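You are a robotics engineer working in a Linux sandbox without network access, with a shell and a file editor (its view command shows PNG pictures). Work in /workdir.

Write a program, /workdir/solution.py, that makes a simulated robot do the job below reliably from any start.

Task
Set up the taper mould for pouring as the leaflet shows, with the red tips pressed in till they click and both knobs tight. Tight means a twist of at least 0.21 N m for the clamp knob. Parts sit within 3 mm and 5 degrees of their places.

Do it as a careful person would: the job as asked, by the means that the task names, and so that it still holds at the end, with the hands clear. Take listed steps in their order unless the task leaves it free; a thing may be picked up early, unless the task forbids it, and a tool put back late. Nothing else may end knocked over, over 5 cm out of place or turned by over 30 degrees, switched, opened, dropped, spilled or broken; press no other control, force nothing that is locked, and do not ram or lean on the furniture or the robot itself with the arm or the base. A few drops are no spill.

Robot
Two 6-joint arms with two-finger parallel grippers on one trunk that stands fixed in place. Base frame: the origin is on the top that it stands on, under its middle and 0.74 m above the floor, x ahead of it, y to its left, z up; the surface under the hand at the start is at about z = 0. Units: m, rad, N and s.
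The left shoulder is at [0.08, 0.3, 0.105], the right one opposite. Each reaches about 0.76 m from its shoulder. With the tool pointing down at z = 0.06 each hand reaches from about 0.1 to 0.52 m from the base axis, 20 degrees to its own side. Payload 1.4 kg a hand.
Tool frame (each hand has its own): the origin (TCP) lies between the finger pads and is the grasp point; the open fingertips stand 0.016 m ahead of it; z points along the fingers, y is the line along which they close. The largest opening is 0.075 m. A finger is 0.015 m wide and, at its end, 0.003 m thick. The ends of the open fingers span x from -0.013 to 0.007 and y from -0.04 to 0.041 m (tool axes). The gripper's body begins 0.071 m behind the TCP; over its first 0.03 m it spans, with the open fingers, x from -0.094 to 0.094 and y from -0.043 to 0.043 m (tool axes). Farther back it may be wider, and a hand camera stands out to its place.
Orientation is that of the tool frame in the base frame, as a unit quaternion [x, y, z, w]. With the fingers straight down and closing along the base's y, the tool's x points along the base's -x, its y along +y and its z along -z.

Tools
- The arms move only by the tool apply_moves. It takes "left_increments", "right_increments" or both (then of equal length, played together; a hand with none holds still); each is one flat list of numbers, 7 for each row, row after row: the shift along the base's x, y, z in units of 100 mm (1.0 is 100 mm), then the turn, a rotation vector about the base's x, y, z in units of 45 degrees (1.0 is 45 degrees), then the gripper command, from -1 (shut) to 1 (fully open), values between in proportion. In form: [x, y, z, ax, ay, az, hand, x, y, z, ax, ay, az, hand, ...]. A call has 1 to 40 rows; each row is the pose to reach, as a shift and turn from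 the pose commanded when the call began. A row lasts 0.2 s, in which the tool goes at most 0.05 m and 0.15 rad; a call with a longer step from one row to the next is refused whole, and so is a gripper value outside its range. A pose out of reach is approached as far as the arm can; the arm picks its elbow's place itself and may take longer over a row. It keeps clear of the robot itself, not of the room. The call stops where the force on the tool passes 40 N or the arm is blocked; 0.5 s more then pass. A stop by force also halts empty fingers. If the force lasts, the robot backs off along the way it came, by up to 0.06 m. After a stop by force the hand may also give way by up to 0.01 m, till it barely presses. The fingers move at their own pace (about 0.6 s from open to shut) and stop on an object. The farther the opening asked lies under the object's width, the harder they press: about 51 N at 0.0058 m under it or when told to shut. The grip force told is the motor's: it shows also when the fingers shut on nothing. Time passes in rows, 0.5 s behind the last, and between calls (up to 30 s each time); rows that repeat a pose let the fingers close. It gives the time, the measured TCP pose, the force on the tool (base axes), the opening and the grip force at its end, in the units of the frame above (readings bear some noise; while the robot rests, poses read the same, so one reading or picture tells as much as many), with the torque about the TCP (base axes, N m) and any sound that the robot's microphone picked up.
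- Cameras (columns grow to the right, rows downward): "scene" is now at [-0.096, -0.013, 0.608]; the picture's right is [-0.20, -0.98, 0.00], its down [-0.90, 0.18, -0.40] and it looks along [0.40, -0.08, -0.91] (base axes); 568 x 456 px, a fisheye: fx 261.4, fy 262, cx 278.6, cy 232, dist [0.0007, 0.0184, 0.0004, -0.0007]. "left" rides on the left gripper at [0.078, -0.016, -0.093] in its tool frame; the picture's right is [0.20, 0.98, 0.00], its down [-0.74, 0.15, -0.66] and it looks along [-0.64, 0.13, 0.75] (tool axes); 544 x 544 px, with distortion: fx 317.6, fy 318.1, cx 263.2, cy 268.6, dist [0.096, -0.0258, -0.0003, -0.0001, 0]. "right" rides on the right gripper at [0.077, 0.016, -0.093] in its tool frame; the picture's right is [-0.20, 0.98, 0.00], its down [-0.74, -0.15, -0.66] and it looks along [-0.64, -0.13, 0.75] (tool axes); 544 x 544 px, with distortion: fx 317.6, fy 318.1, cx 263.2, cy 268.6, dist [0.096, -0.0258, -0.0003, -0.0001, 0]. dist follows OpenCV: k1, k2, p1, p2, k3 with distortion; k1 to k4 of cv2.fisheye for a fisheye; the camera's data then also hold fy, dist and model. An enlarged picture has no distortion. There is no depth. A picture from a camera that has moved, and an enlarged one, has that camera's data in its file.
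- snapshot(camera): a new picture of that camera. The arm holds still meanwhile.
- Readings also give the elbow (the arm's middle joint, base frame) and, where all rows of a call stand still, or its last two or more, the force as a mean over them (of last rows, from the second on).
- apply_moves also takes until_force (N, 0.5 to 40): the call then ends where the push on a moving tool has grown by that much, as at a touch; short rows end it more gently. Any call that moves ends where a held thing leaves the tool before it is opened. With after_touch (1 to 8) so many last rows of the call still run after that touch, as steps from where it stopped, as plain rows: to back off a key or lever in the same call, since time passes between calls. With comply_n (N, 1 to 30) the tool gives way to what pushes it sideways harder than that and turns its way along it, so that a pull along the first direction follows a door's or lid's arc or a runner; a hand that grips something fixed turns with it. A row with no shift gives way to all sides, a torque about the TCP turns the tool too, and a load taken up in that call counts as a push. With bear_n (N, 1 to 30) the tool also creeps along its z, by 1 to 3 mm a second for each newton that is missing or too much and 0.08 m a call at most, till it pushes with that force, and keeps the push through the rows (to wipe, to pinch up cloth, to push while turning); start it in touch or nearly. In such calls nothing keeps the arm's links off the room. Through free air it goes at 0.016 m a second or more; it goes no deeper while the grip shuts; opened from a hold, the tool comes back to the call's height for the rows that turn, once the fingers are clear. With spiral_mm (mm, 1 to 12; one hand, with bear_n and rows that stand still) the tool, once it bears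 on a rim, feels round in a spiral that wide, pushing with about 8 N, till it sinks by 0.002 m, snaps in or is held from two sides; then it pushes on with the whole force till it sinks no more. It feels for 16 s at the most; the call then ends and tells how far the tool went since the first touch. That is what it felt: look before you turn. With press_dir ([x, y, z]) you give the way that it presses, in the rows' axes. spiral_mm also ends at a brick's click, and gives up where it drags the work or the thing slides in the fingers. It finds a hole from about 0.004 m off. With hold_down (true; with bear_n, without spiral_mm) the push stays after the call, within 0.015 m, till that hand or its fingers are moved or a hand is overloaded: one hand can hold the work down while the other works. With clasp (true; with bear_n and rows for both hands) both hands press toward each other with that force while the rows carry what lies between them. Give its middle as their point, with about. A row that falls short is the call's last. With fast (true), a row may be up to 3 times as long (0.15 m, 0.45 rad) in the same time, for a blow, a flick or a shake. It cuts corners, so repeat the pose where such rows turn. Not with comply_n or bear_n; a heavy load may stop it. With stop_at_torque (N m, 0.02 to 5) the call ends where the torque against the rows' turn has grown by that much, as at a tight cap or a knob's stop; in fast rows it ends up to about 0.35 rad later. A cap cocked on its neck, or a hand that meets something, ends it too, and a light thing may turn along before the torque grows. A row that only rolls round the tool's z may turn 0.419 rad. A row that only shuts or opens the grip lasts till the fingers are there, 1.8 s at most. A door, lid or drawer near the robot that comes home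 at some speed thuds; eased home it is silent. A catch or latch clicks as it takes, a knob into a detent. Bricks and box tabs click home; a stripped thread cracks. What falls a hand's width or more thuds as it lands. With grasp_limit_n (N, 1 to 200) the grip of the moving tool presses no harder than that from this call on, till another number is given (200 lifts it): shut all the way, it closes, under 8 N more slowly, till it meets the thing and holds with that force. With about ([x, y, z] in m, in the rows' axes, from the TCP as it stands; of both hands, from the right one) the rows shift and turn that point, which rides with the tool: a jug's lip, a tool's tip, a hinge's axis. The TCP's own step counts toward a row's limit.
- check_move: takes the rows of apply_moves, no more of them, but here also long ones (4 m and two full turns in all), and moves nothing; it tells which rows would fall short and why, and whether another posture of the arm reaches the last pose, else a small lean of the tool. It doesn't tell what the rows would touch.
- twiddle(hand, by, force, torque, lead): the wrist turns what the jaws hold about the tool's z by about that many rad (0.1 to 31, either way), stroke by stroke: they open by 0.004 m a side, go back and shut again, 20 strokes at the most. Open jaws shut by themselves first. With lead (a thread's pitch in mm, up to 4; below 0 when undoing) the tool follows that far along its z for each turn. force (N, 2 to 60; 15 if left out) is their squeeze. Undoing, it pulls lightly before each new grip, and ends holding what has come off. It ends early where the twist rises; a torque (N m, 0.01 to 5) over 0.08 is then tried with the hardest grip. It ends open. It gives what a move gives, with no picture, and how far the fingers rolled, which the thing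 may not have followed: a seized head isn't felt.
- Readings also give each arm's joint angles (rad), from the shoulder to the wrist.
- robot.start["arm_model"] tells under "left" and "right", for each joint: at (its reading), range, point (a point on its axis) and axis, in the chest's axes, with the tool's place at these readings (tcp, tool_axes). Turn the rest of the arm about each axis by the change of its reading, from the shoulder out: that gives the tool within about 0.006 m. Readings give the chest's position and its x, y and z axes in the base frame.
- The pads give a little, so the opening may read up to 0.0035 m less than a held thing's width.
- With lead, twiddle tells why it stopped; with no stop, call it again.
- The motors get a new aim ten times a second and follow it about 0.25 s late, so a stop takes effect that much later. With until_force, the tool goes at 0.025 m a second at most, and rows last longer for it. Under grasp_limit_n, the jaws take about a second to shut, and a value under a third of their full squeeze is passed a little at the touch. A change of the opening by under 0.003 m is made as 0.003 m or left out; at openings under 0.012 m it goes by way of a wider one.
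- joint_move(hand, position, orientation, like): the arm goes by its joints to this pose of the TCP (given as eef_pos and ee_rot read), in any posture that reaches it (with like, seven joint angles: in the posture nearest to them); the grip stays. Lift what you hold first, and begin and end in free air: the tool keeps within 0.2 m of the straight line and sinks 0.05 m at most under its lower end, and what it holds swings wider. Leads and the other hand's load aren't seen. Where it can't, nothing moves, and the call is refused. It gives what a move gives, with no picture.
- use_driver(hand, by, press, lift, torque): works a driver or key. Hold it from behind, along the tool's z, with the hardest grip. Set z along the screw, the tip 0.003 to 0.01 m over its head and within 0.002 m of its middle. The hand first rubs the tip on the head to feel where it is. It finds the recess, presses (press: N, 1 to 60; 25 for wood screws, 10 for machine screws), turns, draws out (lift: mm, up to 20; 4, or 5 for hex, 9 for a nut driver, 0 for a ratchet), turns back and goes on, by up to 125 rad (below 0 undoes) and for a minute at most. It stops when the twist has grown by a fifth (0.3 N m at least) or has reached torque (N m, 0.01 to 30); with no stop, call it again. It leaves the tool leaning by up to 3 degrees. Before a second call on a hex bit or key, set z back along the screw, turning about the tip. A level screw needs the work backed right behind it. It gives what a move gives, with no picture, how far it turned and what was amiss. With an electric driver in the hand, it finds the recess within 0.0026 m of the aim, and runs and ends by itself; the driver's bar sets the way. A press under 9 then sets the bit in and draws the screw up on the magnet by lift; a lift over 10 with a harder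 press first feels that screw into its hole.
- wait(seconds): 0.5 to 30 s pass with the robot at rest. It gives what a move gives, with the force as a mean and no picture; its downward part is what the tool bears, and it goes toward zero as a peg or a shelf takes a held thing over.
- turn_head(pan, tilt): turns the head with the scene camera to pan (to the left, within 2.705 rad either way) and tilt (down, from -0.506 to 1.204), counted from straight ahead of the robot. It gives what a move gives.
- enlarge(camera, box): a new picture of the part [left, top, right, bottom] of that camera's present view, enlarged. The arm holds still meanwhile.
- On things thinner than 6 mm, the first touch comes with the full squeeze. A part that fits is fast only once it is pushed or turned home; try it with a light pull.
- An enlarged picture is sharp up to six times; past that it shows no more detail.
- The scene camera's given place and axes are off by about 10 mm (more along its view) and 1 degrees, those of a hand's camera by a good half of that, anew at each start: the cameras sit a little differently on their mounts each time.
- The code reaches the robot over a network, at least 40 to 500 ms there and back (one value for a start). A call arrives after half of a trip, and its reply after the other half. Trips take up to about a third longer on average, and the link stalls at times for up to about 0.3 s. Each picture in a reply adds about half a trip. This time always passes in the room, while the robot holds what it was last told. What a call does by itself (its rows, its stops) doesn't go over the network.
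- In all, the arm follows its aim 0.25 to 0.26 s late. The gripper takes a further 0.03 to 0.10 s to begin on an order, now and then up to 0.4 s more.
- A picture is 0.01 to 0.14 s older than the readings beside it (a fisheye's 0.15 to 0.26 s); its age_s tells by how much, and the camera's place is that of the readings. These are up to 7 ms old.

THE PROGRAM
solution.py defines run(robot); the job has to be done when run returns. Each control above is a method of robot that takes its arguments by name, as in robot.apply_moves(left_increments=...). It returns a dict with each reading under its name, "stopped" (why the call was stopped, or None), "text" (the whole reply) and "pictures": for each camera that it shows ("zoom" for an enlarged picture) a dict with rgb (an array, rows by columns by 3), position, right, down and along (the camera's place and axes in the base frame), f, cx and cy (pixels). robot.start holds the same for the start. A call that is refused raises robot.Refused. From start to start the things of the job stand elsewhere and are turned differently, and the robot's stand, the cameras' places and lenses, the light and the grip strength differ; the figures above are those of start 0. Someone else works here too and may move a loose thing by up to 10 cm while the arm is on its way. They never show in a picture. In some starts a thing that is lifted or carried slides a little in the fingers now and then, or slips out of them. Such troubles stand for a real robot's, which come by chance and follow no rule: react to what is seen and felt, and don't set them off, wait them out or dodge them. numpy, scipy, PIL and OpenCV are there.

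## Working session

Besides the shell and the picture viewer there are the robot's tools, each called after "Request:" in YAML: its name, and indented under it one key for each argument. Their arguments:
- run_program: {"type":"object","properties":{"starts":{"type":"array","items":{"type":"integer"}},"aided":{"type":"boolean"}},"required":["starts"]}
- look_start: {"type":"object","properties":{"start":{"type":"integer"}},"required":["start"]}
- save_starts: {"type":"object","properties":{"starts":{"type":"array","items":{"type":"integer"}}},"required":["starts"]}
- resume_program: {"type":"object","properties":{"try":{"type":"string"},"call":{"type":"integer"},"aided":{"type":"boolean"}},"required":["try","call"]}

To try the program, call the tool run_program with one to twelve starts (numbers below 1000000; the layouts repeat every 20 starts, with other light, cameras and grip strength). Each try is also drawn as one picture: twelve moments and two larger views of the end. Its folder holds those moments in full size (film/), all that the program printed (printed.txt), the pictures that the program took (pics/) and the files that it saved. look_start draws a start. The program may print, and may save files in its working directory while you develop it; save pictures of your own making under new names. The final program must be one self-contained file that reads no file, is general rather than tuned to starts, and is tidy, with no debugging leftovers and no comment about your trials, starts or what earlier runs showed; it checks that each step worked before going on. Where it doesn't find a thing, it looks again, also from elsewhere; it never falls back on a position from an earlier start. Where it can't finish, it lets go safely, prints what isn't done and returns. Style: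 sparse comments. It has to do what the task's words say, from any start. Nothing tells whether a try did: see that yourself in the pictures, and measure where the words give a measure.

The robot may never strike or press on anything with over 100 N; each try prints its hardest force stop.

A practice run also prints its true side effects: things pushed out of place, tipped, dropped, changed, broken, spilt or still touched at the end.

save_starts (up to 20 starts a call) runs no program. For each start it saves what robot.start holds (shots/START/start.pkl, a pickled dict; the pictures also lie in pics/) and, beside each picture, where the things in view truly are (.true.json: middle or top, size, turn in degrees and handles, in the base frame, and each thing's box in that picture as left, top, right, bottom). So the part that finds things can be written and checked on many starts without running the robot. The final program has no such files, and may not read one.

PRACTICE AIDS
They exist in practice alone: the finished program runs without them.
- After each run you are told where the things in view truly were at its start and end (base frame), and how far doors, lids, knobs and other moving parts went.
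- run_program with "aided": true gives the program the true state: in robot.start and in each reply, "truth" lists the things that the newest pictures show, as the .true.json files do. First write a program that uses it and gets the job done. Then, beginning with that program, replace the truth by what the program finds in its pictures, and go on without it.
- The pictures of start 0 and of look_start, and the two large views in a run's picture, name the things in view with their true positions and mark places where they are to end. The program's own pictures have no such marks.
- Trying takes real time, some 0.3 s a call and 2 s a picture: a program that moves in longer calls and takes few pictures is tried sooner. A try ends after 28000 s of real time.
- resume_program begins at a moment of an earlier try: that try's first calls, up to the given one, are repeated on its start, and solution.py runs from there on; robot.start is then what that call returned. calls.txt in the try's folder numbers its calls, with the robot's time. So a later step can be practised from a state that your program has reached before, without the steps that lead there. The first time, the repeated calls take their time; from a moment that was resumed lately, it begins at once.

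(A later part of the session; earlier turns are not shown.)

```bash
cd /workdir && cat src/7_job*
```

```text
# ---------------------------------------------------------------- choosing grips

LEANS = np.array([-36, -28, -20, -10, 0, 10, 20, 30, 38, 46, 54, 63, 75]) * DEG
SLANTS = np.array([-36, -30, -22, -10, 5, 20, 35]) * DEG
RIGHTING = {TIP: 66 * DEG, KNOB: 66 * DEG, TUBE: 90 * DEG}
BACK, HOVER = 0.035, 0.009
ROOMY, SNUG = 0.016, 0.008
LOBE = KNOB.period
DEAR = 8


def grips(body):
    """Tool poses in a part's frame, each with what speaks against it."""
    kind, tilt, found = body.kind, tilt_of(body.T), []
    if body.lies():
        for hold, side, lean in itertools.product((kind.core, kind.holds[0]), (1, -1), SLANTS):
            rise = max(13 * MM - at(kind.resting(0, 0, 0, tilt), hold)[2], 0)
            T = aim(hold + rise * spin(1, side * tilt)[2], 0, side * tilt + lean)
            found.append((T, lean ** 2 + 20 * length(hold - kind.core)))
    else:
        for (hold, drawback), lean in itertools.product(zip(kind.holds, kind.drawbacks), LEANS):
            found.append((aim(hold, 0, lean), lean ** 2 + drawback))
    return [(T @ pose(-PAD), cost) for T, cost in found]


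def rate_grips(room, arm, body, T, tools, lift, opening, pitch, press=0):
    """For each tool pose in the part's frame, its best turn about the part's axis: the cost, the angle and the postures."""
    best, options, postures = [(math.inf, 0.0, [])] * len(tools), [], []
    pitch = math.pi if body.kind.long or abs(T[2, 2]) < 0.97 else pitch
    for (k, G), turn in itertools.product(enumerate(tools), np.arange(0, 6.28, pitch)):
        tool = T @ flat(0, 0, 0, turn) @ G
        poses = [shifted(tool, lift * UP), tool, backed(tool, BACK)]
        strokes = [turned(tool, a * LOBE * UP, T[:3, 3]) for a in (-0.6, 0.6, -1.1, 1.1) if body.kind is KNOB and T[2, 3] > 0.1]
        qs = list(itertools.takewhile(lambda q: q is not None, (arm.ik(P, 0.04) for P in poses + strokes[:2])))
        if len(qs) == len(poses + strokes[:2]):
            options.append((k, turn, any(arm.ik(P, 0.04) is None for P in strokes[2:])))
            postures.append(qs)
    if not options:
        return best
    Q = np.array(postures)
    d = room.clearance(arm, Q.reshape(-1, 6), opening, body).reshape(*Q.shape[:2], -1).min(1)
    margin = np.minimum(Q - arm.low, arm.high - Q).min(1)
    margin[:, 2] = np.minimum(margin[:, 2], (Q[..., 2].min(1) - CRANK) / 2.5)
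    near, give = (1 - ramp(d, 0, 0.016)) ** 2, arm.leverage(Q[:, 1:2]) * press / STIFFNESS
    cost = 2 * near.max(1) + 0.3 * near.sum(1) + 3000 * np.maximum(-d.min(1), 0)
    cost += 2 * ((1 - ramp(margin, 0.04, 0.5)) ** 2).sum(1) + 0.5 * (Q[:, 1, 4] - math.pi / 2) ** 2 + 0.1 * Q[:, 1, 5] ** 2
    cost += (length(give[:, 0, 3:]) / (10 * DEG)) ** 2.5
    if body.kind is PIN and lift > PIN.ledge:  # only the head's camera can see its foot
        shaft, eye = at(T, np.linspace(lift, lift + 0.12, 9)[:, None] * UP), room.scene.world()[:3, 3]
        cost += [6 * behind(shaft, eye, balls, RADII + 6 * MM).mean() for balls in arm.balls(Q[:, 0], PIN.width)]
    Q = np.concatenate([Q, Q[:, 1:2] - give], 1)
    cost += 6 * room.risk(arm, Q.reshape(-1, 6)).reshape(Q.shape[:2]).max(1)
    for (k, turn, cramped), c, qs in zip(options, np.where(d.min(1) > -2.5 * MM, cost, math.inf), Q):
        if c + 2 * cramped < best[k][0]:
            best[k] = c + 2 * cramped, turn, qs
    return best


def rate_picks(room, arm, body, tools):
    pitch = LOBE if body.kind is KNOB and (body.seated or not body.failures) else 15 * DEG
    return rate_grips(room, arm, body, body.world(), tools, body.kind.draw, body.kind.width + ROOMY, pitch)


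def rate_places(room, arm, body, goal, tools, ledge, press):
    return rate_grips(room, arm, body, goal, tools, ledge + HOVER + 5 * MM, body.kind.width + SNUG, 10 * DEG, press)


def plan(room, body, goal, ledge, press):
    """The cost, the arm and the grip that suit best both where the part is and where it goes."""
    tools, costs = zip(*grips(body))
    for _ in range(12):
        choices = []
        for arm in room.arms:
            picks, places = rate_picks(room, arm, body, tools), rate_places(room, arm, body, goal, tools, ledge, press)
            whims = room.rng.exponential(0.7 * min(body.failures, 3), len(tools))
            choices += [(cost + pick[0] + 1.5 * place[0] + whim, arm, flat(0, 0, 0, pick[1]) @ G, [*pick[2], *place[2]])
                        for G, cost, pick, place, whim in zip(tools, costs, picks, places, whims)]
        cost, arm, G, postures = min(choices, key=lambda choice: choice[0])
        if cost == math.inf or room.allows(arm, np.array(postures)):
            return cost, arm, G
    return math.inf, arm, G


# ---------------------------------------------------------------- putting a part in

CREEP, PIVOT = doubt(0.8, 0.3, 0.8, 0.3, 0.8, 0.3), doubt(0.3, 0.1, 0.3, 0.1, 1.5, 0.1)
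# A knob's drop for a radian, the height at which it is just clear of the trough, and the twist to read (N m).
SINK, LOOSE, TIGHT = 1.25 * MM / (2 * math.pi), 123.9 * MM, 0.45


class Way:
    """The straight way of the held part down to a seat on its guide, or on the table."""

    def __init__(self, room, arm, guide, seat, ledge, press):
        self.room, self.arm, self.body, self.kind = room, arm, arm.held, arm.held.kind
        self.guide, self.seat, self.ledge, self.press = guide, seat, ledge, press
        self.end, self.trim = np.array([0.9 * self.kind.corners[-1, 0] * self.kind.long, 0, 0]), np.zeros(2)
        self.inside = 28 * MM if guide and guide.kind is BRIDGE else 2.5 * MM  # a pin beside the bridge sinks, too
        arm.errand = self
        yaw = yaw_of(self.miss())
        self.seat = seat @ flat(0, 0, 0, yaw - wrap(yaw, self.kind.period) if self.kind.period else yaw)

    def goal(self):
        return self.guide.world() @ self.seat if self.guide else self.seat

    def tool(self, height, x=0.0, y=0.0, yaw=0.0):
        return self.goal() @ flat(*(self.trim + [x, y]), height, yaw) @ inv(self.body.T)

    def miss(self):
        return inv(self.goal()) @ self.body.world()

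    def slant(self):
        """How far a long part's end is above its middle."""
        return self.miss()[2, :3] @ self.end

    def height(self):
        return self.miss()[2, 3] + max(abs(self.slant()) - 1.2 * MM, 0)

    def entered(self, slack=0.0):
        depth = self.ledge - self.miss()[2, 3] - abs(self.slant())
        return depth > self.inside - slack and length(at(self.miss(), depth * UP)[:2]) < 4 * MM

    def caught(self):
        return abs(self.slant()) > 3 * MM and not self.entered()

    def home(self, slack=2 * MM):
        return self.height() < slack and length(at(self.miss(), self.ledge * UP)[:2]) < (4 if self.kind.long else 6) * MM

    def report(self, what):  # dev
        m, arm = unstep(self.miss()), self.arm  # dev
        note(what, (m[:3] / MM).round(1), (m[3:] / DEG).round(1), "F", arm.reply[arm.hand + "_ft_force"], "Mz", arm.twist(), "gap %.1f" % (arm.gap / MM), sounds(arm.reply), *true_of(self.body))  # dev

    def hover(self, gap=HOVER):
        top = self.ledge + gap
        lifted = shifted(self.arm.world(), max(top - self.miss()[2, 3] + abs(self.slant()), 0) * UP)
        self.arm.line(lifted, self.tool(top + 0.45 * gap), self.tool(top), pace=0.003, thrust=0)

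    def land(self):
        """Comes down lightly on the mouth of the hole; a pin makes trial runs first and aims off by what it missed."""
        for _ in range(3 * (self.kind is PIN)):
            self.arm.line(self.tool(self.ledge + 4 * MM), pace=0.002, thrust=0)
            self.report("  align")  # dev
            if length(self.miss()[:2, 3]) < 1.2 * MM:
                break
            self.trim = np.clip(self.trim - 0.8 * self.miss()[:2, 3], -8 * MM, 8 * MM)
            self.arm.line(self.tool(self.ledge + HOVER + 3 * MM), pace=0.003, thrust=0)
        self.arm.line(self.tool(self.ledge - (2 if self.kind is TIP else 4) * MM), pace=0.002, thrust=0)
        self.report("  land")  # dev

    def lower(self):
        """Goes down, pressing as hard as the part resists, till it is home or stuck."""
        arm, force, stride, stalls = self.arm, 0.0, (4 if self.kind.long or self.kind is PIN else 8) * MM, 0
        for _ in range(30):
            before = self.height()
            goal = min(max(before - stride, -3 * MM), before - 3 * MM)
            ran = arm.line(self.tool(goal), pace=0.003, thrust=force)
            if self.kind.long and self.guide and before > self.ledge - 9 * MM:
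                self.watch()
            self.report("  lower %.0f" % force)  # dev
            gained = before - self.height()
            stalls += self.height() < 1.5 * MM and gained < MM
            force = max(force + max(0.7 * (self.height() - goal) / MM, 2.5 if gained < MM else -4), 0)
            stride = np.clip(1.5 * gained, 4 * MM, 0.016)
            stuck = not ran or force > self.press or stalls > (self.kind is TUBE) or self.guide and self.caught()
            if stuck or self.kind is PIN and gained < 1.5 * MM or self.height() < -7 * MM or not arm.holds():
                break
        arm.relax()

    def click(self, rock):
        """Grips harder and presses till the part snaps in; one that may be cocked is also rocked."""
        arm, before = self.arm, self.body.clicks
        tilts = [3 * DEG * np.array([math.cos(a), math.sin(a), 0]) for a in np.arange(17) * math.pi / 8]
        cone = [turned(self.tool(0), tilt, self.goal()[:3, 3]) for tilt in tilts]
        arm.grip(30)
        for share, poses in [(0.4, []), (0.62, []), (0.82, []), (1.0, [])] + [(0.82, cone)] * rock:
            ran = arm.line(*poses, self.tool(0), thrust=share * self.press)
            self.report("  press %.0f" % (share * self.press))  # dev
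            if self.body.clicks > before or not ran:
                break
        arm.relax()
        arm.grip(self.kind.squeeze)

    def feel(self):
        """Feels round for the hole under a light push."""
        height, turns = self.height() - 2 * MM, np.linspace(0, 6 * math.pi, 34)
        self.arm.line(*[self.tool(height, r * math.cos(a), r * math.sin(a), self.kind.long * 5 * r * math.sin(1.6 * a))
                        for a, r in zip(turns, np.linspace(0.5, 2.5, 34) * MM)], self.tool(height), thrust=2.5)
        self.report("felt")  # dev

    def sweep(self):
        """Levels a long part that is caught at one end, while it swings that end across its place."""
        pivot, level = at(self.body.world(), -np.sign(self.slant()) * self.end), self.tool(self.miss()[2, 3])
        self.arm.line(turned(self.arm.world(), -DEG * UP, pivot), turned(level, DEG * UP, pivot), level, pace=0.0006, thrust=0)
        self.watch()
        self.report("swept")  # dev

    def watch(self):
        """Sees how far a long part has tipped between the pads."""
        if self.arm.holds():
            self.body.loosen(self.arm.play(PIVOT))
            self.room.check(self.arm.camera, self.body, *self.arm.slips())


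class Thread:
    """Screws a knob down its post, stroke by stroke, with the hand leaning as it holds it."""

    def __init__(self, room, arm, knob, seat, G):
        self.room, self.arm, self.knob, self.seat = room, arm, knob, seat
        self.G = shifted(G, KNOB.holds[0] - at(G, PAD))
        low, high = self.leeway(-1), self.leeway(1)
        stroke = min(high - low, LOBE * np.clip((high - low + 0.15) // LOBE, 1, 3))
        self.end = np.clip(-stroke / 2, low, high - stroke)
        self.start = self.end + stroke
        note("strokes", low / DEG, high / DEG, stroke / DEG)  # dev

    def tool(self, yaw):
        return self.room.base.world() @ self.seat @ flat(0, 0, 0, yaw) @ self.G

    def yaw(self):
        return yaw_of(inv(self.room.base.world() @ self.seat) @ self.arm.world() @ inv(self.G))

    def leeway(self, side):
        """How far the hand can swing round the post to one side."""
        for yaw in side * np.arange(0, 1.6, 0.05):
            q = self.arm.ik(self.tool(yaw + 0.1 * side), 0.02)
            if q is None or self.room.clearance(self.arm, q[None], KNOB.width + ROOMY, self.knob).min() < -3 * MM:
                break
            if side * yaw > 0.6 * LOBE and self.room.risk(self.arm, q[None])[0] > 0.3:
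                break
        return yaw

    def turn(self, start, end, pace, **options):
        yaws = np.linspace(start, end, 2 + int(abs(end - start) / pace))[1:]
        return self.arm.follow([self.arm.reach(self.tool(yaw)) for yaw in yaws], 0, **options)

    def engage(self, way, back):
        """Turns the held knob back that far and then on, pressing lightly. Tells whether it then resists a pull."""
        arm, yaws = self.arm, np.r_[np.arange(0, back, 0.13), np.arange(back, self.end, -0.13), self.end]
        arm.follow([arm.reach(way.tool(0, yaw=yaw)) for yaw in yaws], 2.5)
        way.report("engage")  # dev
        before = way.height()
        arm.line(way.tool(before + 6 * MM, yaw=self.end), pace=0.002, thrust=0)
        way.report("pull")  # dev
        rise = way.height() - before
        arm.line(way.tool(before, yaw=self.end), pace=0.003, thrust=0)
        return rise < 3.5 * MM

    def sink(self, start):
        """Takes in how far a stroke from that angle has brought the knob down."""
        angle = self.yaw() - start
        self.seat = shifted(self.seat, SINK * angle * UP)
        self.knob.put(flat(*self.seat[:3, 3], yaw_of(self.knob.T) + angle), spread(0.2, 6, 0.1, 0.3), self.room.base)

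    def watch(self):
        """Checks that the knob has sunk as reckoned."""
        room, knob = self.room, self.knob
        view = room.look(self.arm.camera, [room.base.corners(), knob.corners()])
        room.check(self.arm.camera, room.base, spread(2, 1, 0.1, 0.1), view=view)
        knob.loosen(spread(0.3, 10, 3, 0.5))
        room.check(self.arm.camera, knob, stricter=0.15)
        note("  knob at", knob.T[:3, 3] / MM, "reckoned", self.seat[2, 3] / MM)  # dev
        if abs(knob.T[2, 3] - self.seat[2, 3]) > 2.5 * MM:
            self.seat[2, 3] = min(knob.T[2, 3], KNOB.seats[0][2])

    def tighten(self):
        """Grips hard and goes on in small steps. Tells whether the twist is there."""
        arm, yaw, easy = self.arm, self.yaw(), 0
        arm.grip(60)
        while yaw > self.end and easy < 4 and arm.twist() < TIGHT:
            yaw -= (0.6 + 7 * np.clip(TIGHT - arm.twist(), 0, 0.35)) * DEG
            arm.follow([arm.reach(self.tool(yaw))] * 2, 0)
            note("  tighten %.1f %.1f" % (yaw / DEG, self.yaw() / DEG), arm.twist(), arm.gap / MM, sounds(arm.reply))  # dev
            easy += arm.twist() < 0.15
        tight = arm.twist() >= TIGHT
        arm.relax()
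        return tight

    def screw(self):
        """Goes on till the knob is tight, but stays near the other's height, so that the trough isn't tipped."""
        arm, knob, top = self.arm, self.knob, self.seat[2, 3]
        other = next(body for body in self.room.parts[KNOB] if body is not knob)
        floor = min(other.T[2, 3], top) - 1.2 * MM if other.seated else LOOSE
        for count in range(int(60 / max(self.start - self.end, 0.5))):
< truncated lines 286-431 >
...sen(way.arm.play(CREEP))
            self.sight(way)
            way.report("down")  # dev
            if kind is TIP and body.clicks > clicks:
                return True
            if way.home((5 if kind is PIN else 2) * MM) and (kind is not TIP or body.clicks):
                return kind not in (TIP, PIN)
        if not way.entered(1.3 * MM * (kind is TUBE)):
            way.hover()
            if kind is not PIN:
                self.put_down(way.arm)
            raise Trouble(f"the {kind.name} doesn't go in")
        return False

    def release(self, way):
        way.body.attach(way.guide)
        if way.kind is PIN:  # it drops the rest of the way
            way.body.put(way.seat, spread(1, 1, 2), way.guide)
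        way.arm.held = None
        way.arm.let_go(way.kind.width + SNUG, BACK)

    def place(self, arm, guide, seat):
        room, body, kind = self.room, arm.held, arm.held.kind
        way = Way(room, arm, guide, seat, kind.ledge, kind.press)
        if not way.entered():
            way = self.carry(arm, guide, seat, kind.ledge, kind.press)
        if way is None:
            self.put_down(arm)
            raise Trouble(f"the {kind.name} can't be put in as it is held")
        if kind is KNOB:
            return self.screw_on(way)
        home = self.insert(way)
        self.release(way)
        body.loosen(spread(1, 1, 2))
        seen = any(room.check(camera, body, spread(2, 2, 6)) for camera in (arm.camera, room.scene))
        way.report("released")  # dev
        if not (home or way.home(2.5 * MM)):
            raise Trouble(f"the {kind.name} is not right down")
        if kind is TIP and not body.clicks and not body.failures:
            raise Trouble("the tip has not clicked")
        note("SEATED", kind.name, "" if seen else "UNSEEN")  # dev
        self.seat(body, way.seat, guide)

    def seat(self, body, seat, guide):
        body.put(seat, spread(body.kind.play, 0.1, 0.3, 0.1), guide)
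        body.seated = True

    def screw_on(self, way):
        thread = Thread(self.room, way.arm, way.body, way.seat, inv(way.body.T))
        for back in (0, thread.start, thread.start):
            self.insert(way)
            if thread.engage(way, back):
                break
        self.seat(way.body, way.seat @ flat(0, 0, 0, back), way.guide)
        way.arm.held = None
        thread.sink(back)
        thread.screw()

    def clamp(self):
        """Tightens the higher of the knobs that may still give."""
        room = self.room
        self.part = knob = max((body for body in room.parts[KNOB] if not body.sure), key=lambda body: body.T[2, 3])
        place = knob.T[:3, 3].copy()
        cost, arm, G = plan(room, knob, knob.world(), 0, 0)
        note("==== CLAMP", arm.hand, "cost %.1f lean %.0f" % (cost, 180 - tilt_of(G) / DEG), place / MM)  # dev
        if cost == math.inf:
            raise Trouble("the knob is out of reach")
        self.approach(arm, knob, G)
        Thread(room, arm, knob, flat(*place, yaw_of(knob.T)), G).screw()

    def inspect(self, kind):
        """Looks over the parts from above; one that has come up again is to be pressed home anew."""
        room = self.room
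        self.withdraw()
        room.check(room.scene, room.base, NUDGED)
        for body in room.parts[kind]:
            seat = body.T
            body.loosen(spread(0.4, 0.5, 5))
            seen = room.check(room.scene, body)
            body.sure = body.seated = seen is not False and body.T[2, 3] < seat[2, 3] + 3 * MM
            note("INSPECT", kind.name, seen, unstep(inv(seat) @ body.T)[:3] / MM, body.sure, *true_of(body))  # dev
            if body.sure:
                self.seat(body, seat, body.parent)

    def stand(self, arm, holder, T):
        """Stands the held part in a holder or on the table. Tells whether it could."""
        body = arm.held
        way = self.carry(arm, holder, T, body.kind.draw - 8 * MM if holder else 0, 4)
        if not way:
            return False
        way.hover()
        if holder:
            self.sight(way)
            way.land()
        way.lower()
        if holder and body.kind is not PIN and not way.entered():
            way.feel()
            way.lower()
        if holder and not way.entered():
            way.hover()
            return False
        self.release(way)
        body.put(way.seat, spread(1.5, 1.5, 0.1, 0.1), holder)
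        return True

    def lay(self, arm, spot):
        """Lets the held part go at a slant on the table, to be looked for anew. Tells whether it could."""
        body, G = arm.held, inv(arm.held.T)
        level = flat(0, 0, 0, math.atan2(G[0, 1], G[1, 1])) @ G
        cost, _, postures = rate_places(self.room, arm, body, spot, [level], 0, 0)[0]
        if cost == math.inf:
            return False
        self.room.travel(arm, postures[0])
        arm.line(arm.fk(postures[1]), pace=0.003, thrust=0)
        arm.held, body.T, body.parent = None, pose(), None
        body.lose()
        arm.let_go(body.kind.width + ROOMY, BACK)
        return True

    def put_down(self, arm, spot=None):
        """Sets the held part on a spot or back where it was, else on the bare table; if need be, askew as it is held."""
        body = arm.held
        places = [self.origin[:2] if spot is None else (None, spot)]
        places += [(None, T) for T in self.room.free_spots(body, PIN.rests[0] * (body.kind is PIN))[:50]]
        for grip, (holder, T) in itertools.product((body.T, self.origin[2]), places):
            body.T = grip
            if self.lay(arm, T) if toppled(T) else self.stand(arm, holder, T):
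                return
        raise Trouble(f"there is no place for the {body.kind.name}")

    def prospect(self, body, goals):
        """What it would cost to bring a part to a goal with the mould at its full height."""
        room, shadow = self.room, self.room.parts[SHADOW][0]
        if ORDER.index(body.kind) > ORDER.index(TUBE):
            shadow.put(room.base.T, spread(0, 0))
        cost = min(plan(room, body, goal, body.kind.ledge, body.kind.press)[0] for goal in goals)
        shadow.known = False
        return cost

    def outlook(self, body, spot, goals):
        """What it would cost to go on from a spot, once the part has come to rest there."""
        kind, was = body.kind, (body.T, body.parent)
        place = (*at(spot, kind.core)[:2], math.atan2(-spot[0, 1], spot[1, 1]))
        tilt = min(kind.rests, key=lambda rest: abs(rest - tilt_of(spot)), default=0)
        body.T, body.parent = kind.resting(*place, tilt), None
        if tilt and kind in RIGHTING:
            cost = DEAR + plan(self.room, body, kind.resting(*place, tilt - RIGHTING[kind]), 0, 0)[0]
        else:
            cost = self.prospect(body, goals)
        body.T, body.parent = was
        return cost

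    def relay(self, body, goals, limit=math.inf):
        """Moves a part to a spot from which a hand can bring it to a goal at less than that cost. Tells whether it did.

        A part that has fallen over is turned toward upright on the way; failing that, it is laid down more handily.
        """
        room, kind, options = self.room, body.kind, []
        tilts = [tilt_of(body.T)] if body.lies() else [0.0] * (kind is not PIN)
        if body.lies() and kind in RIGHTING:
            tilts.insert(0, tilts[0] - RIGHTING[kind])
        for tilt in tilts:
            spots = [] if options else room.free_spots(body, tilt * toppled(spin(1, tilt)))
            for spot in [spots[k] for k in room.rng.permutation(len(spots))[:60]]:
                cost, arm, G = plan(room, body, spot, 0, 0)
                onward = self.outlook(body, spot, goals) if cost < math.inf else math.inf
                options += [(cost + onward, arm, G, spot)] * int(onward < limit)
                if len(options) == 8:
                    break
        if options:
            cost, arm, G, spot = min(options, key=lambda option: option[0])
            note("==== RELAY", body.kind.name, arm.hand, cost, spot[:2, 3], yaw_of(spot) / DEG, tilt_of(spot) / DEG, "lean %.0f" % (180 - tilt_of(G) / DEG))  # dev
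            self.pick(arm, body, G, kind.draw)
            self.put_down(arm, spot)
        return bool(options)

    def make_room(self):
        """Moves aside what the growing mould would put out of reach."""
        room = self.room
        for body in room.parts[TROUGH] + room.parts[KNOB] + room.parts[BRIDGE]:
            under = room.base.world() @ pose(TROUGH.seats[0] * (body.kind is BRIDGE))
            goals = [under @ pose(seat) for seat in body.kind.seats]
            if body.known and self.prospect(body, goals) > 20 and room.base.kind.shape.distance(at(inv(room.base.T), body.corners())).min() < 0.08:
                self.relay(body, goals)

    def pairs(self, kind):
        """Waiting parts and free seats, those on the left first; a part that is half in keeps its seat."""
        room = self.room
        guide, parts = room.parts[kind.guide][0], room.parts[kind]
        waiting = sorted((b for b in parts if b.found() and not b.seated), key=lambda b: (b.parent is not guide, b.failures, -b.middle()[1]))
        seats = sorted(map(pose, kind.seats), key=lambda seat: -(guide.world() @ seat)[1, 3])
        users = [[b for b in parts if b.found() and b.parent is guide and length(b.T[:2, 3] - seat[:2, 3]) < 0.015] for seat in seats]
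        return [(body, seat) for body in waiting for seat, user in zip(seats, users)
                if body in user or not user and body.parent is not guide]

    def fit(self, kind):
        """Brings one part of a kind into place."""
        room = self.room
        self.finder.search([BASE, kind] + [holder for holder in HOLDERS if HOLDERS[holder][0] is kind])
        guide, pairs = room.parts[kind.guide][0], self.pairs(kind)
        if not pairs or not guide.found():
            raise Trouble(f"no {kind.name if guide.found() else guide.kind.name} is found")
        arm = self.busy()
        if arm and (arm.held.kind is not kind or arm.held.failures >= self.patience):
            return self.put_down(arm)
        if arm:
            return self.place(arm, guide, next(seat for body, seat in pairs if body is arm.held))
        choices, limit = [], DEAR if kind is TIP else 1e3
        for body, seat in pairs:
            if not choices or best[0] > (limit if body is pairs[0][0] else 1e3):
                choices.append((*plan(room, body, guide.world() @ seat, kind.ledge, kind.press), body, seat))
                best = min(choices, key=lambda choice: choice[0])
        cost, arm, G, body, seat = best
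        note("==== PLAN", kind.name, arm.hand, "cost %.1f lean %.0f" % (cost, 180 - tilt_of(G) / DEG), seat[0, 3])  # dev
        self.part, waiting = body, body.parent is not guide
        if body.lies():
            cost, limit = cost + 2 * DEAR * (kind in RIGHTING), 2 * DEAR
        if cost > limit and waiting and self.relay(body, [guide.world() @ seat], cost - 3):
            return
        if cost == math.inf:
            if body.strayed and body.parent is None:
                self.finder.shun(body)
            raise Trouble(f"the {kind.name} is out of reach")
        self.pick(arm, body, G, kind.draw * waiting)
        self.place(arm, guide, seat)

    def lose(self, arm):
        """Takes in that the held part is gone: into its place if it was over that, else perhaps back where it was."""
        body, (holder, T) = arm.held, self.origin[:2]
        note("LOST", body.kind.name, body.middle(), [(t["centre"], t["tilt"]) for t in DEV["rec"].truth if t["name"] == NAMES[body.kind.name]])  # dev
        guide = self.room.parts[body.kind.guide][0]
        over = inv(guide.world()) @ body.world()
        for seat in body.kind.seats:
            if length(over[:2, 3] - seat[:2]) < 8 * MM and not toppled(over):
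                holder, T = guide, flat(*seat, yaw_of(over))
        body.put(T, spread(3, 3, 4 if holder is guide else 0.3, 0.5), holder)
        body.lose()
        arm.held = None

    def withdraw(self):
        """Takes both arms out of the way; only a part that is held stays in the hand."""
        for arm in self.room.arms:
            if arm.held and not arm.holds():
                self.lose(arm)
            if arm.held and arm.errand and arm.errand.guide and arm.errand.entered():
                arm.relax()
                self.release(arm.errand)
            if not arm.held and arm.opening == 0:
                arm.relax()
                arm.let_go(arm.gap + 0.012, BACK)
        for arm in sorted(self.room.arms, key=lambda arm: arm.world()[2, 3]):
            self.room.park(arm)

    def attempt(self, action, *args):
        """Does a step; where it fails, clears the view and takes stock."""
        for retry in range(4):
            try:
                if retry:
                    self.withdraw()
                    self.finder.review()
                else:
                    action(*args)
                break
            except (Trouble, self.robot.Refused) as trouble:
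                print("Looking again:", trouble)
                note("!!!! TROUBLE", trouble)  # dev
                if self.part:
                    self.part.failures += 1
        halt() if retry else 0  # dev

    def assemble(self):
        for kind in ORDER:
            parts = self.room.parts[kind]
            if kind is BRACE and not parts[0].seated:
                self.attempt(self.make_room)
            for _ in range(2 * kind.count + 9):
                if self.finder.vain > 2:
                    break
                if not all(body.seated for body in parts):
                    checkpoint(self, kind)  # dev
                    self.attempt(self.fit, kind)
                elif not all(body.sure for body in parts):
                    self.attempt(self.clamp) if kind is KNOB else self.attempt(self.inspect, kind)
            if not all(body.seated for body in parts):
                raise Trouble(f"a {kind.name} could not be fitted")

    def finish(self):
        if self.busy() and self.busy().holds():
            self.put_down(self.busy())
        self.withdraw()
        self.room.check(self.room.scene, self.room.base)  # dev
        state(self.room)  # dev

    def report(self):
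        left = [(sum(not body.sure for body in self.room.parts[kind]), kind.name) for kind in ORDER]
        left = ", ".join(f"{count} x {name}" for count, name in left if count)
        print(f"Not done: {left} still to be fitted." if left else "The mould is set up.")


def run(robot):
    robot = Rec(robot)  # dev
    if resume(robot):  # dev
        return  # dev
    job = Job(robot)
    if "main" in OPT:  # dev
        return globals()[OPT["main"]](job)  # dev
    for stage in (job.begin, job.assemble, job.finish):
        try:
            stage()
        except (Trouble, robot.Refused) as trouble:
            print("Stopped:", trouble)
            note("!!!! STOPPED", trouble)  # dev
    job.report()
```

```bash
cd /workdir && sed -n 284,433p src/7_job*
```

```text
        floor = min(other.T[2, 3], top) - 1.2 * MM if other.seated else LOOSE
        for count in range(int(60 / max(self.start - self.end, 0.5))):
            arm.opening, left = KNOB.width + 0.012, (self.seat[2, 3] - floor) / SINK
            if knob.sure or left < 0.2:
                break
            self.turn(self.yaw(), self.start, 0.14)
            if count % 5 == 1:
                self.watch()
            arm.opening, pace = 0.0, 0.14 if self.seat[2, 3] > LOOSE + 0.2 * MM else 0.055
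            free = self.turn(self.start, max(self.end, self.start - left), pace, stop_at_torque=0.2, grasp_limit_n=30)
            note("stroke", count, "z %.2f yaw %.0f" % (self.seat[2, 3] / MM, self.yaw() / DEG), arm.reply[arm.hand + "_ft_force"], arm.twist(), arm.gap / MM, sounds(arm.reply), *true_of(knob))  # dev
            if arm.gap < KNOB.width - 5 * MM:
                knob.seated = False
                knob.lose()
                raise Trouble("the knob has come off its post")
            knob.sure = not free and self.tighten()
            self.sink(self.start)
        other.sure &= top - self.seat[2, 3] < 25 * DEG * SINK
        note("SCREWED", knob.sure, self.seat[2, 3] / MM, "turned", (top - self.seat[2, 3]) / SINK / DEG)  # dev
        arm.opening = KNOB.width + 0.012
        self.turn(self.yaw(), 0, 0.14)
        arm.let_go(arm.opening, BACK)


# ---------------------------------------------------------------- the job

class Job:
    def __init__(self, robot):
        self.robot, self.room = robot, Room(robot)
        self.finder, self.origin, self.part, self.patience = Finder(self.room), None, None, 0

    def begin(self):
        for arm in self.room.arms:
            arm.follow(np.linspace(arm.posture(), PARK, 19)[1:])
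        self.room.turn_head(0.0, 1.1)
        self.finder.search((BASE, BLOCK, RACK) + ORDER)
        state(self.room)  # dev
        for arm in self.room.arms:
            if self.room.base.known and not arm.calibrated:
                self.attempt(self.room.calibrate, arm)
        self.finder.map_fixtures()

    def busy(self):
        return next((arm for arm in self.room.arms if arm.held), None)

    def approach(self, arm, body, G):
        """Brings the open hand round a part."""
        room, kind = self.room, body.kind
        room.park(room.other(arm))
        if not arm.calibrated:
            room.calibrate(arm)
        arm.opening = min(kind.width + ROOMY, WIDEST)
        room.travel(arm, arm.reach(backed(body.world() @ G, BACK)))
        view, holder = room.look(arm.camera, [kin.corners() for kin in room.family(body.parent or body)]), body.parent
        if holder and room.check(arm.camera, holder, NUDGED, view=view) is False and not room.check(room.scene, holder):
            raise Trouble(f"the {holder.kind.name} is not where it was")
        seen = room.check(arm.camera, body, spread(6, 4 + 10 * (kind is KNOB), 2, 1), view=view, stricter=-0.12 * body.lies())
        if self.finder.reconsider(view, body):
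            raise Trouble(f"the {kind.name} lies otherwise than it seemed")
        if not seen and not body.seated:
            self.finder.shun(body)
            raise Trouble(f"the {kind.name} is not where it was")
        state(room, [body])  # dev
        for back, pace in ((0.7 * BACK, 0.006), (0.012, 0.004)):
            tool = body.world() @ G
            if not arm.line(backed(tool, back), tool, pace=pace):
                room.barred[arm].append(arm.reach(tool))
                raise Trouble(f"the hand is stopped short of the {kind.name}")
            room.check(arm.camera, body)
            note("at grip", unstep(inv(body.world() @ G) @ arm.world())[:3] / MM)  # dev
            if apart(body.world() @ G, arm.world())[0] < 1.5 * MM:
                break

    def pick(self, arm, body, G, draw):
        self.part, kind = body, body.kind
        self.approach(arm, body, G)
        arm.grip(kind.squeeze)
        note("shut", arm.gap / MM, arm.reply[arm.hand + "_grip_force"])  # dev
        if not kind.width - 7 * MM < arm.gap < kind.width + 4 * MM:
            body.lose()
            raise Trouble(f"the {kind.name} is not gripped")
        self.origin, self.patience = (body.parent, body.T, inv(G)), body.failures + 2
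        body.attach(arm)
        arm.held, arm.errand = body, None
        self.centre(arm)
        arm.line(shifted(arm.world(), draw * UP), pace=0.005, thrust=0)
        self.room.check(arm.camera, body, *arm.slips())
        note("in hand", unstep(inv(G) @ inv(body.T))[:3] / MM, unstep(inv(G) @ inv(body.T))[3:] / DEG, "gap %.1f" % (arm.gap / MM), *true_of(body))  # dev

    def centre(self, arm):
        """Takes in that the jaws have centred and squared what they hold."""
        body = arm.held

        def residual(T):
            hold = at(inv(T), PAD) * [body.kind.long, 0, 1]
            return np.array([at(T, hold)[1], T[1, 2], T[1, 0] * body.kind.long])

        body.loosen(adjoint(pose(at(inv(body.T), PAD))) @ spread(2.7, 1 + 2 * body.kind.long, 0.7, 1))
        body.constrain(residual, [0.4 * MM, 0.5 * DEG, 0.5 * DEG])

    def sight(self, way):
        """Looks at the held part and its place, with the hand's camera and from above. Tells whether both are seen."""
        room, arm, body, guide = self.room, way.arm, way.body, way.guide
        if not arm.holds():
            raise Trouble(f"the {body.kind.name} has slipped out")
        spots = [body.corners(), at(way.goal(), body.kind.corners[[0, -1]] * 1.5)]
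        place_seen = part_seen = False
        for camera, wide in ((arm.camera, True), (arm.camera, False), (room.scene, True)):
            view = room.look(camera, np.vstack(spots + [guide.corners()] * wide))
            if wide:
                place_seen |= bool(room.check(camera, room.base, spread(2, 1, 0.1, 0.1), view=view))
            if guide is not room.base or not wide:
                room.check(camera, guide, view=view)
            part_seen |= bool(room.check(camera, body, *arm.slips(), view=view))
        return place_seen and part_seen

    def carry(self, arm, guide, seat, ledge, press):
        """Brings the held part over a seat, turned as suits the arm."""
        room, body = self.room, arm.held
        if not arm.holds():
            raise Trouble(f"the {body.kind.name} has slipped out")
        way = Way(room, arm, guide, seat, ledge, press)
        cost, turn, _ = rate_places(room, arm, body, way.goal(), [inv(body.T)], ledge, press)[0]
        if cost == math.inf:
            return None
        way.seat = way.seat @ flat(0, 0, 0, turn)
        room.travel(arm, arm.reach(way.tool(ledge + HOVER + 5 * MM)))
        return way

    def insert(self, way):
        """Gets the held part as far in as it will go. Tells whether it is home."""
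        kind, body, clicks = way.kind, way.body, way.body.clicks
        for again in range(4):
            if not way.entered():
                way.hover(2 * MM if again and kind is TUBE else HOVER)  # a wedged tube would lift the brace
            if not self.sight(way) and not way.entered():
                raise Trouble(f"the {kind.name} or its place is not seen")
            way.report("hover")  # dev
            if not way.entered():
                way.land()
            if kind is TIP:
                way.click(rock=again > 0)
            else:
                way.lower()
                if kind is not PIN and way.height() > 2.5 * MM and way.arm.holds():
                    way.sweep() if way.caught() else way.feel()
                    way.lower()
            body.loosen(way.arm.play(CREEP))
            self.sight(way)
            way.report("down")  # dev
```

```bash
cd /workdir && cat src/5_room*
```

```text
# ---------------------------------------------------------------- the room: what is where, and ways through it

CLEAR = 0.025
FLOOR = linalg.block_diag(spread(0.12, 0.08), 1e-4) ** 2
STILL, NUDGED, LEANING = spread(0, 0), spread(4, 2, 0.1, 0.1), spread(3, 0.1, 0.1, 2)
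# share: how many of the edges in view are found; evidence: those found less those missed; accept takes the fit in.
Fit = collections.namedtuple("Fit", "share evidence shown surprise accept")


def behind(P, eye, centres, radii):
    """Which points have one of the balls between them and the eye."""
    far = length(centres - eye) > radii + 0.025
    centres, radii = centres[far] - eye, radii[far]
    along = unit(P - eye) @ centres.T
    return (((centres ** 2).sum(1) - along ** 2 < radii ** 2) & (along > 0) & (along < length(P - eye)[:, None])).any(1)


class Room:
    def __init__(self, robot):
        self.robot, self.rng, self.belief = robot, np.random.default_rng(0), Belief()
        self.arms = [Arm(robot, self.belief, hand) for hand in SIDE]
        self.scene = Camera(self.belief, "scene", robot.start["pictures"]["scene"])
        self.head = camera_pose(robot.start["pictures"]["scene"])
        self.stand, self.walls, self.barred = robot_shape(), Shape(), {arm: [] for arm in self.arms}
        self.shoulders = Shape().drum(60, 0, 160, 88, -300).drum(60, 0, 160, 88, 300).drum(0, 0, 120, 75)
        self.parts = {kind: [Body(self.belief, kind) for _ in range(kind.count)] for kind in KINDS}
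        self.base = self.parts[BASE][0]
        for holder, (kind, pitch, lean) in HOLDERS.items():
            for k, body in enumerate(self.parts[kind]):
                body.put(flat((k - 2) * pitch, 0, kind.stand), spread(0.3, 0.1, 0.1, lean), self.parts[holder][0])

    def bodies(self):
        return [body for group in self.parts.values() for body in group if body.found()]

    def family(self, body):
        return [body] + [kin for child in self.bodies() if child.parent is body for kin in self.family(child)]

    def out_of_bounds(self, P):
        """Which points are off the table or beyond both arms' reach."""
        far = np.min([length(P - arm.mount[:3, 3]) for arm in self.arms], 0) > 0.68
        return far | (P[:, 0] < -0.07) | (self.walls.distance(P) < 0.012)

    def other(self, arm):
        return self.arms[1 - self.arms.index(arm)]

    # -------- looking

    def turn_head(self, pan, tilt):
        self.robot.turn_head(pan=pan, tilt=tilt)
        head = camera_pose(self.robot.snapshot(camera="scene")["pictures"]["scene"])
        self.scene.T, self.head = head @ inv(self.head) @ self.scene.T, head
        self.scene.loosen(spread(3, 0.4))

    def look(self, camera, points, border=12):
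        picture = self.robot.enlarge(camera=camera.name, box=camera.box(np.reshape(points, (-1, 3)), border))["pictures"]["zoom"]
        if camera.parent:
            camera.parent.keep_up(picture)
        return View(picture, camera)

    def behind_arms(self, P, camera):
        hidden = np.zeros(len(P), bool)
        for arm in self.arms:
            margin = 1 * MM if camera is arm.camera else 4 * MM if arm.calibrated else 12 * MM
            hidden |= behind(P, camera.world()[:3, 3], arm.hull(), RADII + margin)
        return hidden

    def visible(self, view, body, x):
        """The edges of a body and what it carries that the view shows, were the body moved by x."""
        T, camera, family = body.world(), view.camera.world(), self.family(body)
        eye = at(inv(T @ step(x)), camera[:3, 3])
        places, edges = [inv(T) @ kin.world() for kin in family], []
        for kin, place in zip(family, places):
            own = kin.kind.shape.outline(at(inv(place), eye))
            own["point"] = at(place, own["point"])
            own["along"], own["inward"] = own["along"] @ place[:3, :3].T, own["inward"] @ place[:3, :3].T
            for other, its in zip(family, places):
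                if other is not kin:
                    own = own[other.kind.shape.distance(at(inv(its), own["point"])) > 1.5 * MM]
            edges.append(own)
        edges = np.concatenate(edges)
        for kin, place in zip(family, places):
            edges = edges[~kin.kind.shape.hides(at(inv(place), edges["point"]), at(inv(place), eye), -0.6 * MM)]
        if body.kind is TIP and isinstance(body.parent, Arm):  # the jaws squash it
            squash = np.clip(1 - body.parent.gap / 0.0296, 0, 0.12)
            edges["point"] -= squash * np.outer(edges["point"] @ body.T[1, :3], body.T[1, :3])
        whole, P = len(edges), at(T @ step(x), edges["point"])
        seen = view.inside(view.pixel(at(inv(camera), P))) & ~self.behind_arms(P, view.camera)
        for other in self.bodies():
            if other not in family:
                back = inv(other.world())
                seen[seen] = ~other.kind.shape.hides(at(back, P[seen]), at(back, camera[:3, 3]), 0.5 * MM)
        return edges[seen], seen.sum() / max(whole, 1)

    def match(self, view, body, moved=STILL):
        """Fits a body that may have moved by about that much to a view. None where it is hidden."""
        camera, lens = view.camera, np.eye(len(self.belief.P))[view.camera.slots[6]]
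        M, H = inv(camera.world()) @ body.world(), np.vstack([body.against(camera), lens])
        loose = linalg.block_diag(body.own(moved) @ body.own(moved).T, 0)
        C = H @ self.belief.P @ H.T + FLOOR + loose
        enough = 0.45 if body.kind is PIN and isinstance(body.parent, Arm) and camera is self.scene else 0.12
        edges, shown = self.visible(view, body, np.zeros(6))
        if len(edges) < 14 or shown < enough:
            return None
        fits = [view.track(M, x, C, edges, (5, 3, 2)) for x in view.guesses(M, C, edges, self.rng)]
        x = max(fits, key=lambda fit: fit[1] - 0.004 * fit[0] @ np.linalg.solve(C, fit[0]))[0]
        edges, shown = self.visible(view, body, x)
        if len(edges) < 14 or shown < enough:
            return None
        x, share, A, z = view.track(M, x, C, edges, (3, 2, 2))
        R = np.eye(7) + A @ FLOOR @ A.T
        surprise = self.belief.surprise(A @ H, z, R + A @ loose @ A.T)
        trace(view, body, M, x, edges, shown, share, surprise, A, z)  # dev
        fitted, zoom, share = M @ step(x), camera.lens + x[6], share * (surprise < 45)

        def measure():
            off = np.r_[unstep(inv(fitted) @ inv(camera.world()) @ body.world()), camera.lens - zoom]
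            return A @ np.vstack([body.against(camera), lens]), z - A @ (x + off)

        def accept():
            body.loosen(moved)
            self.belief.update(measure, R)

        return Fit(share, (2 * share - 1) * edges["weight"].sum(), shown, surprise, accept)

    def check(self, camera, body, *moves, view=None, stricter=0.0):
        """Looks at a body and takes that in. False where it isn't there, None where it is hidden.

        Where it fits poorly as it is, it may have moved in one of these ways.
        """
        view = view or self.look(camera, [kin.corners() for kin in self.family(body)])
        best = self.match(view, body)
        if best is None:
            return None
        score = best.share
        for moved in moves:
            fit = self.match(view, body, moved) if best.share < 0.65 else None
            if fit and fit.share - 0.08 - 0.003 * fit.surprise > score:
                best, score = fit, fit.share - 0.08 - 0.003 * fit.surprise
        if body.kind is BLOCK and score < 0.85:  # its pins may lean, each in its own way
            return all(self.check(camera, pin, LEANING, view=view) is not False for pin in self.family(body)[1:])
        if score < body.kind.least + stricter - 0.12 * (body.kind is PIN and camera is not self.scene):
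            return False
        best.accept()
        return True

    def suppose(self, view, body, T):
        """The fit of a body taken to be at about T, or one of no worth where that is not borne out."""
        kind, was, P = body.kind, (body.T, body.parent, body.known), self.belief.P.copy()
        A = spread(10, 10, 0.5, 2) if toppled(T) else spread(14, 2.5 if kind.long else 14 if kind.period else 0.1, 0.1, 0.1)
        body.put(T, A)
        fit = self.match(view, body)
        (body.T, body.parent, body.known), self.belief.P = was, P

        def accept():
            body.put(T, A)
            fit.accept()

        least = kind.least + (0.1 if not toppled(T) else -0.05 if kind is TUBE else 0.05)
        if not fit or fit.share < least or toppled(T) and fit.shown < 0.7:
            return Fit(0, 0, 0, 0, None)
        return fit._replace(evidence=fit.evidence * (0.85 if toppled(T) else 1), accept=accept)

    def calibrate(self, arm):
        """Looks at the base from several sides, or else at other long parts; that shows the errors of arm and camera."""
        arm.opening, targets, postures, worth = WIDEST, [], [], []
        self.park(self.other(arm))
        for body in self.parts[BASE] + self.parts[TROUGH] + self.parts[BRACE]:
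            height = max(kin.middle()[2] for kin in self.family(body)) - 0.03 * (body is self.base)
            for x in (-0.08, 0, 0.08) if body.known and body.parent is None else ():
                for q in self.viewpoints(arm, np.r_[at(body.T, (x, 0, 0))[:2], height], (0.22, 0.28)):
                    uv = arm.camera.pixel(body.corners(), arm.fk(q) @ arm.camera.T)
                    cut = np.maximum(np.abs(uv - arm.camera.c) / arm.camera.c - 0.9, 0).sum()
                    targets.append(body), postures.append(q), worth.append(0.8 * (body is self.base) - 0.15 * cut)
        if not targets:
            raise Trouble("the base can't be looked at")
        postures, novelty, fits = np.array(postures), np.full(len(targets), 9.0), 0
        score = worth - 0.045 * length(postures - arm.posture())
        for _ in range(10):
            q, body = postures[score.argmax()], targets[score.argmax()]
            note("  calibrating on", body.kind.name, novelty[score.argmax()], worth[score.argmax()])  # dev
            self.travel(arm, q)
            if self.check(self.scene, body, spread(1, 0.5, 0.1, 0.1)) is False:
                raise Trouble(f"the {body.kind.name} has moved")
            fits += bool(self.check(arm.camera, body))
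            novelty = np.minimum(novelty, length(postures - q))
            score = novelty + worth - 9 * (novelty < 0.3)
            if fits == 6:
                break
        if fits < 4:
            raise Trouble("the base is not seen")
        arm.calibrated = True
        note("calibrated", arm.hand, arm.errors[0] / DEG, arm.camera.T[:3, 3] / MM)  # dev
        state(self, [self.base])  # dev

    # -------- moving

    def clearance(self, arm, postures, gap, gripped=None):
        """For each posture and each ball of arm and load, how far it keeps from everything beyond its margin."""
        P, size = arm.balls(postures, gap), RADII + MARGINS + (0 if arm.calibrated else 12 * MM)
        links = np.arange(len(RADII) - len(LINKS), len(RADII))
        if arm.held and not gripped:
            T = arm.fk(postures) @ arm.held.T
            P = np.concatenate([P, arm.held.kind.skin @ T[:, :3, :3].transpose(0, 2, 1) + T[:, None, :3, 3]], 1)
            size = np.r_[size, np.zeros(len(arm.held.kind.skin))]
        d = P[..., 2].copy()
        solids = [(pose(), self.stand, links[:3]), (pose(), self.walls, [])]
        solids += [(b.world(), b.kind.shape, FINGERS if b is gripped else []) for b in self.bodies() if b is not arm.held]
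        for T, shape, exempt in solids:
            if shape.solids:
                low, high = shape.bounds()
                near = length(P - at(T, (low + high) / 2)) < length(high - low) / 2 + size + CLEAR
                near[:, exempt] = False
                d[near] = np.minimum(d[near], shape.distance(at(inv(T), P[near])))
        other = self.other(arm).hull()
        for k in [] if gripped else [*range(0, 9, 2), *range(len(HAND), len(RADII))]:
            if length(P[:, 0] - other[k]).min() < 0.35:
                d = np.minimum(d, length(P - other[k]) - RADII[k])
        hand = np.delete(np.arange(len(size)), links)
        for k in links[:8]:
            d[:, hand] = np.minimum(d[:, hand], length(P[:, hand] - P[:, k, None]) - RADII[k])
        return d - size

    def risk(self, arm, postures):
        """How likely the robot is to bar each posture; it keeps its hands well away from its shoulders and trunk."""
        P = arm.ideal.balls(postures - arm.errors[0], 0.045)[:, :-len(LINKS)]
        depth = RADII[:-len(LINKS)] - self.shoulders.distance(P.reshape(-1, 3)).reshape(P.shape[:2])
        barred = ((postures < arm.low) | (postures > arm.high)).any(1)
        for q in self.barred[arm]:
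            barred |= length(postures - q) < 0.12
        return np.where(barred, math.inf, ramp(depth.max(1), -0.025, 0.045) ** 1.5)

    def allows(self, arm, postures):
        """Asks the robot about the risky ones, a little nearer to its body, and remembers a no."""
        for q in postures[self.risk(arm, postures) > 0]:
            self.park(self.other(arm))
            T = arm.ideal.fk(q - arm.errors[0])
            nearest = min((centre for centre, _, _ in self.shoulders.solids), key=lambda centre: length(centre - T[:3, 3]))
            rows = arm.rows([shifted(T, 4 * MM * unit(nearest - T[:3, 3]))], 0.047)
            if "no clear posture" in self.robot.check_move(**rows)["text"]:
                note("barred", arm.hand, q, self.risk(arm, q[None]))  # dev
                self.barred[arm].append(q)
                return False
        return True

    def rate(self, arm, routes):
        """For each route of postures: its cost, closely spaced postures, and the rows needed up to each."""
        paths = []
        for route in routes:
            route = np.array(route)
            sweep = length(np.diff(arm.balls(route, 0.0), axis=0)).max(1)
            marks = np.r_[0, np.cumsum(sweep + 0.05 * length(np.diff(route, axis=0)) + 1e-6)]
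            s = np.linspace(0, 1, 8 + int(marks[-1] / 0.022))
            s = marks[-1] * (s - 0.1 * np.sin(2 * math.pi * s))
            paths.append(np.stack([np.interp(s, marks, angles) for angles in route.T], 1))
        room = self.clearance(arm, np.concatenate(paths), max(arm.gap, arm.opening)).min(1)
        rated = []
        for path, c in zip(paths, np.split(room, np.cumsum([len(p) for p in paths]))):
            T = arm.fk(path)
            shift = length(np.diff(T[:, :3, 3], axis=0))
            turn = length(np.diff(T[:, :3, :3], axis=0).reshape(-1, 9)) / math.sqrt(2)
            sweep, tight = np.maximum(shift, 0.15 * turn), np.minimum(c[1:], c[:-1])
            rows = np.max([shift / 0.043, turn / 0.128, sweep / (0.008 + 1.4 * np.maximum(tight, 0))], 0)
            hit = max(min(c[0], c[-1], 2 * MM) - c.min(), 0)
            cost = rows.sum() + 300 * sweep @ (1 - ramp(tight, 0, CLEAR)) ** 2 + 2e4 * hit
            rated.append((cost, hit, path, np.r_[0, np.cumsum(rows)]))
        return rated

    def travel(self, arm, goal):
        """Moves to a posture round whatever is in the way, the slower the closer it comes."""
        arm.anchor()
        start = arm.posture()
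        ups = [[arm.raised(q, h) if h else q for h in (0, 0.035, 0.08, 0.16)] for q in (start, goal)]
        routes = [[start, a, (a + b) / 2, b, goal] for a in ups[0] for b in ups[1]]
        best = None
        for attempt in range(10):
            for route, rating in zip(routes, self.rate(arm, routes)):
                if best is None or rating[0] < best[0][0]:
                    best = rating, route
            (cost, hit, path, rows), route = best
            if hit == 0 and (cost < rows[-1] + 14 or attempt > 2):
                break
            noise = self.rng.normal(size=(20, 3, 6)) * self.rng.choice([0.05, 0.15, 0.4], (20, 1, 1))
            noise[:, 1, 1] -= np.abs(noise[:, 1, 0])
            routes = [[start, *np.clip(route[1:4] + n * [[0.4], [1], [0.4]], arm.low + 0.05, arm.high - 0.05), goal]
                      for n in noise]
        note("travel", arm.hand, "tries", attempt, "cost %.0f rows %.0f hit %.1f" % (cost, rows[-1], hit / MM))  # dev
        if hit > 2 * MM:
            raise Trouble("there is no free way")
        ticks = np.linspace(0, rows[-1], int(rows[-1]) + 2)
        ticks = np.r_[ticks[1:-1], ticks[-1] - 0.3 * ticks[1], ticks[-1]]
        if not arm.follow(np.stack([np.interp(ticks, rows, angles) for angles in path.T], 1)):
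            raise Trouble("the arm was stopped")
        if np.greater(apart(arm.world(), arm.fk(goal)), (0.025, 6 * DEG)).any():
            arm.settle()
            raise Trouble("the arm was held up")

    def park(self, arm, swing=0.0):
        """Folds the arm back, swung aside by that much where there is room."""
        goals = np.array([np.r_[share * swing, PARK[1:]] for share in (1, 0.6, 0.3, 0)])
        goal = goals[np.r_[self.clearance(arm, goals[:-1], WIDEST).min(1) > 0.02, True].argmax() if swing else 0]
        if np.abs(arm.posture() - goal).max() > 0.1:
            self.travel(arm, goal)

    def free_spots(self, body, tilt=0.0):
        """Poses on the bare table with room round them, the nearest to the robot's middle first."""
        kind, spots = body.kind, []
        solids = [(b.world(), b.kind.shape) for b in self.bodies() if b is not body] + [(pose(), self.stand), (pose(), self.walls)]
        yaws = np.arange(12 if tilt else 6 if kind.long else 1) * math.pi / 6
        for x, y, yaw in itertools.product(np.arange(0.12, 0.46, 0.04), np.arange(-0.32, 0.33, 0.04), yaws):
            spot = kind.resting(x, y, yaw, tilt)
            P = at(spot, kind.skin)
            if P[:, 0].min() > 0.04 and all(shape.distance(at(inv(T), P)).min() > 0.022 for T, shape in solids):
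                spots.append(spot)
        return sorted(spots, key=lambda T: length(T[:2, 3] - [0.25, 0]))

    def viewpoints(self, arm, target, distances):
        """Postures in free air from which the hand's camera looks at a point."""
        postures = []
        for heading, lean, far in itertools.product(np.arange(24) * math.pi / 12, (-0.55, -0.3, 0, 0.25, 0.5), distances):
            camera = aim((0, 0, 0), heading, lean) @ arm.camera.T
            q = arm.ik(backed(pose(target, camera[:3, :3]), far) @ inv(arm.camera.T), 0.12)
            postures += [] if q is None else [q]
        postures = np.reshape(postures, (-1, 6))
        if not len(postures):
            return postures
        return postures[(self.clearance(arm, postures, WIDEST).min(1) > 0.015) & (self.risk(arm, postures) == 0)]
```

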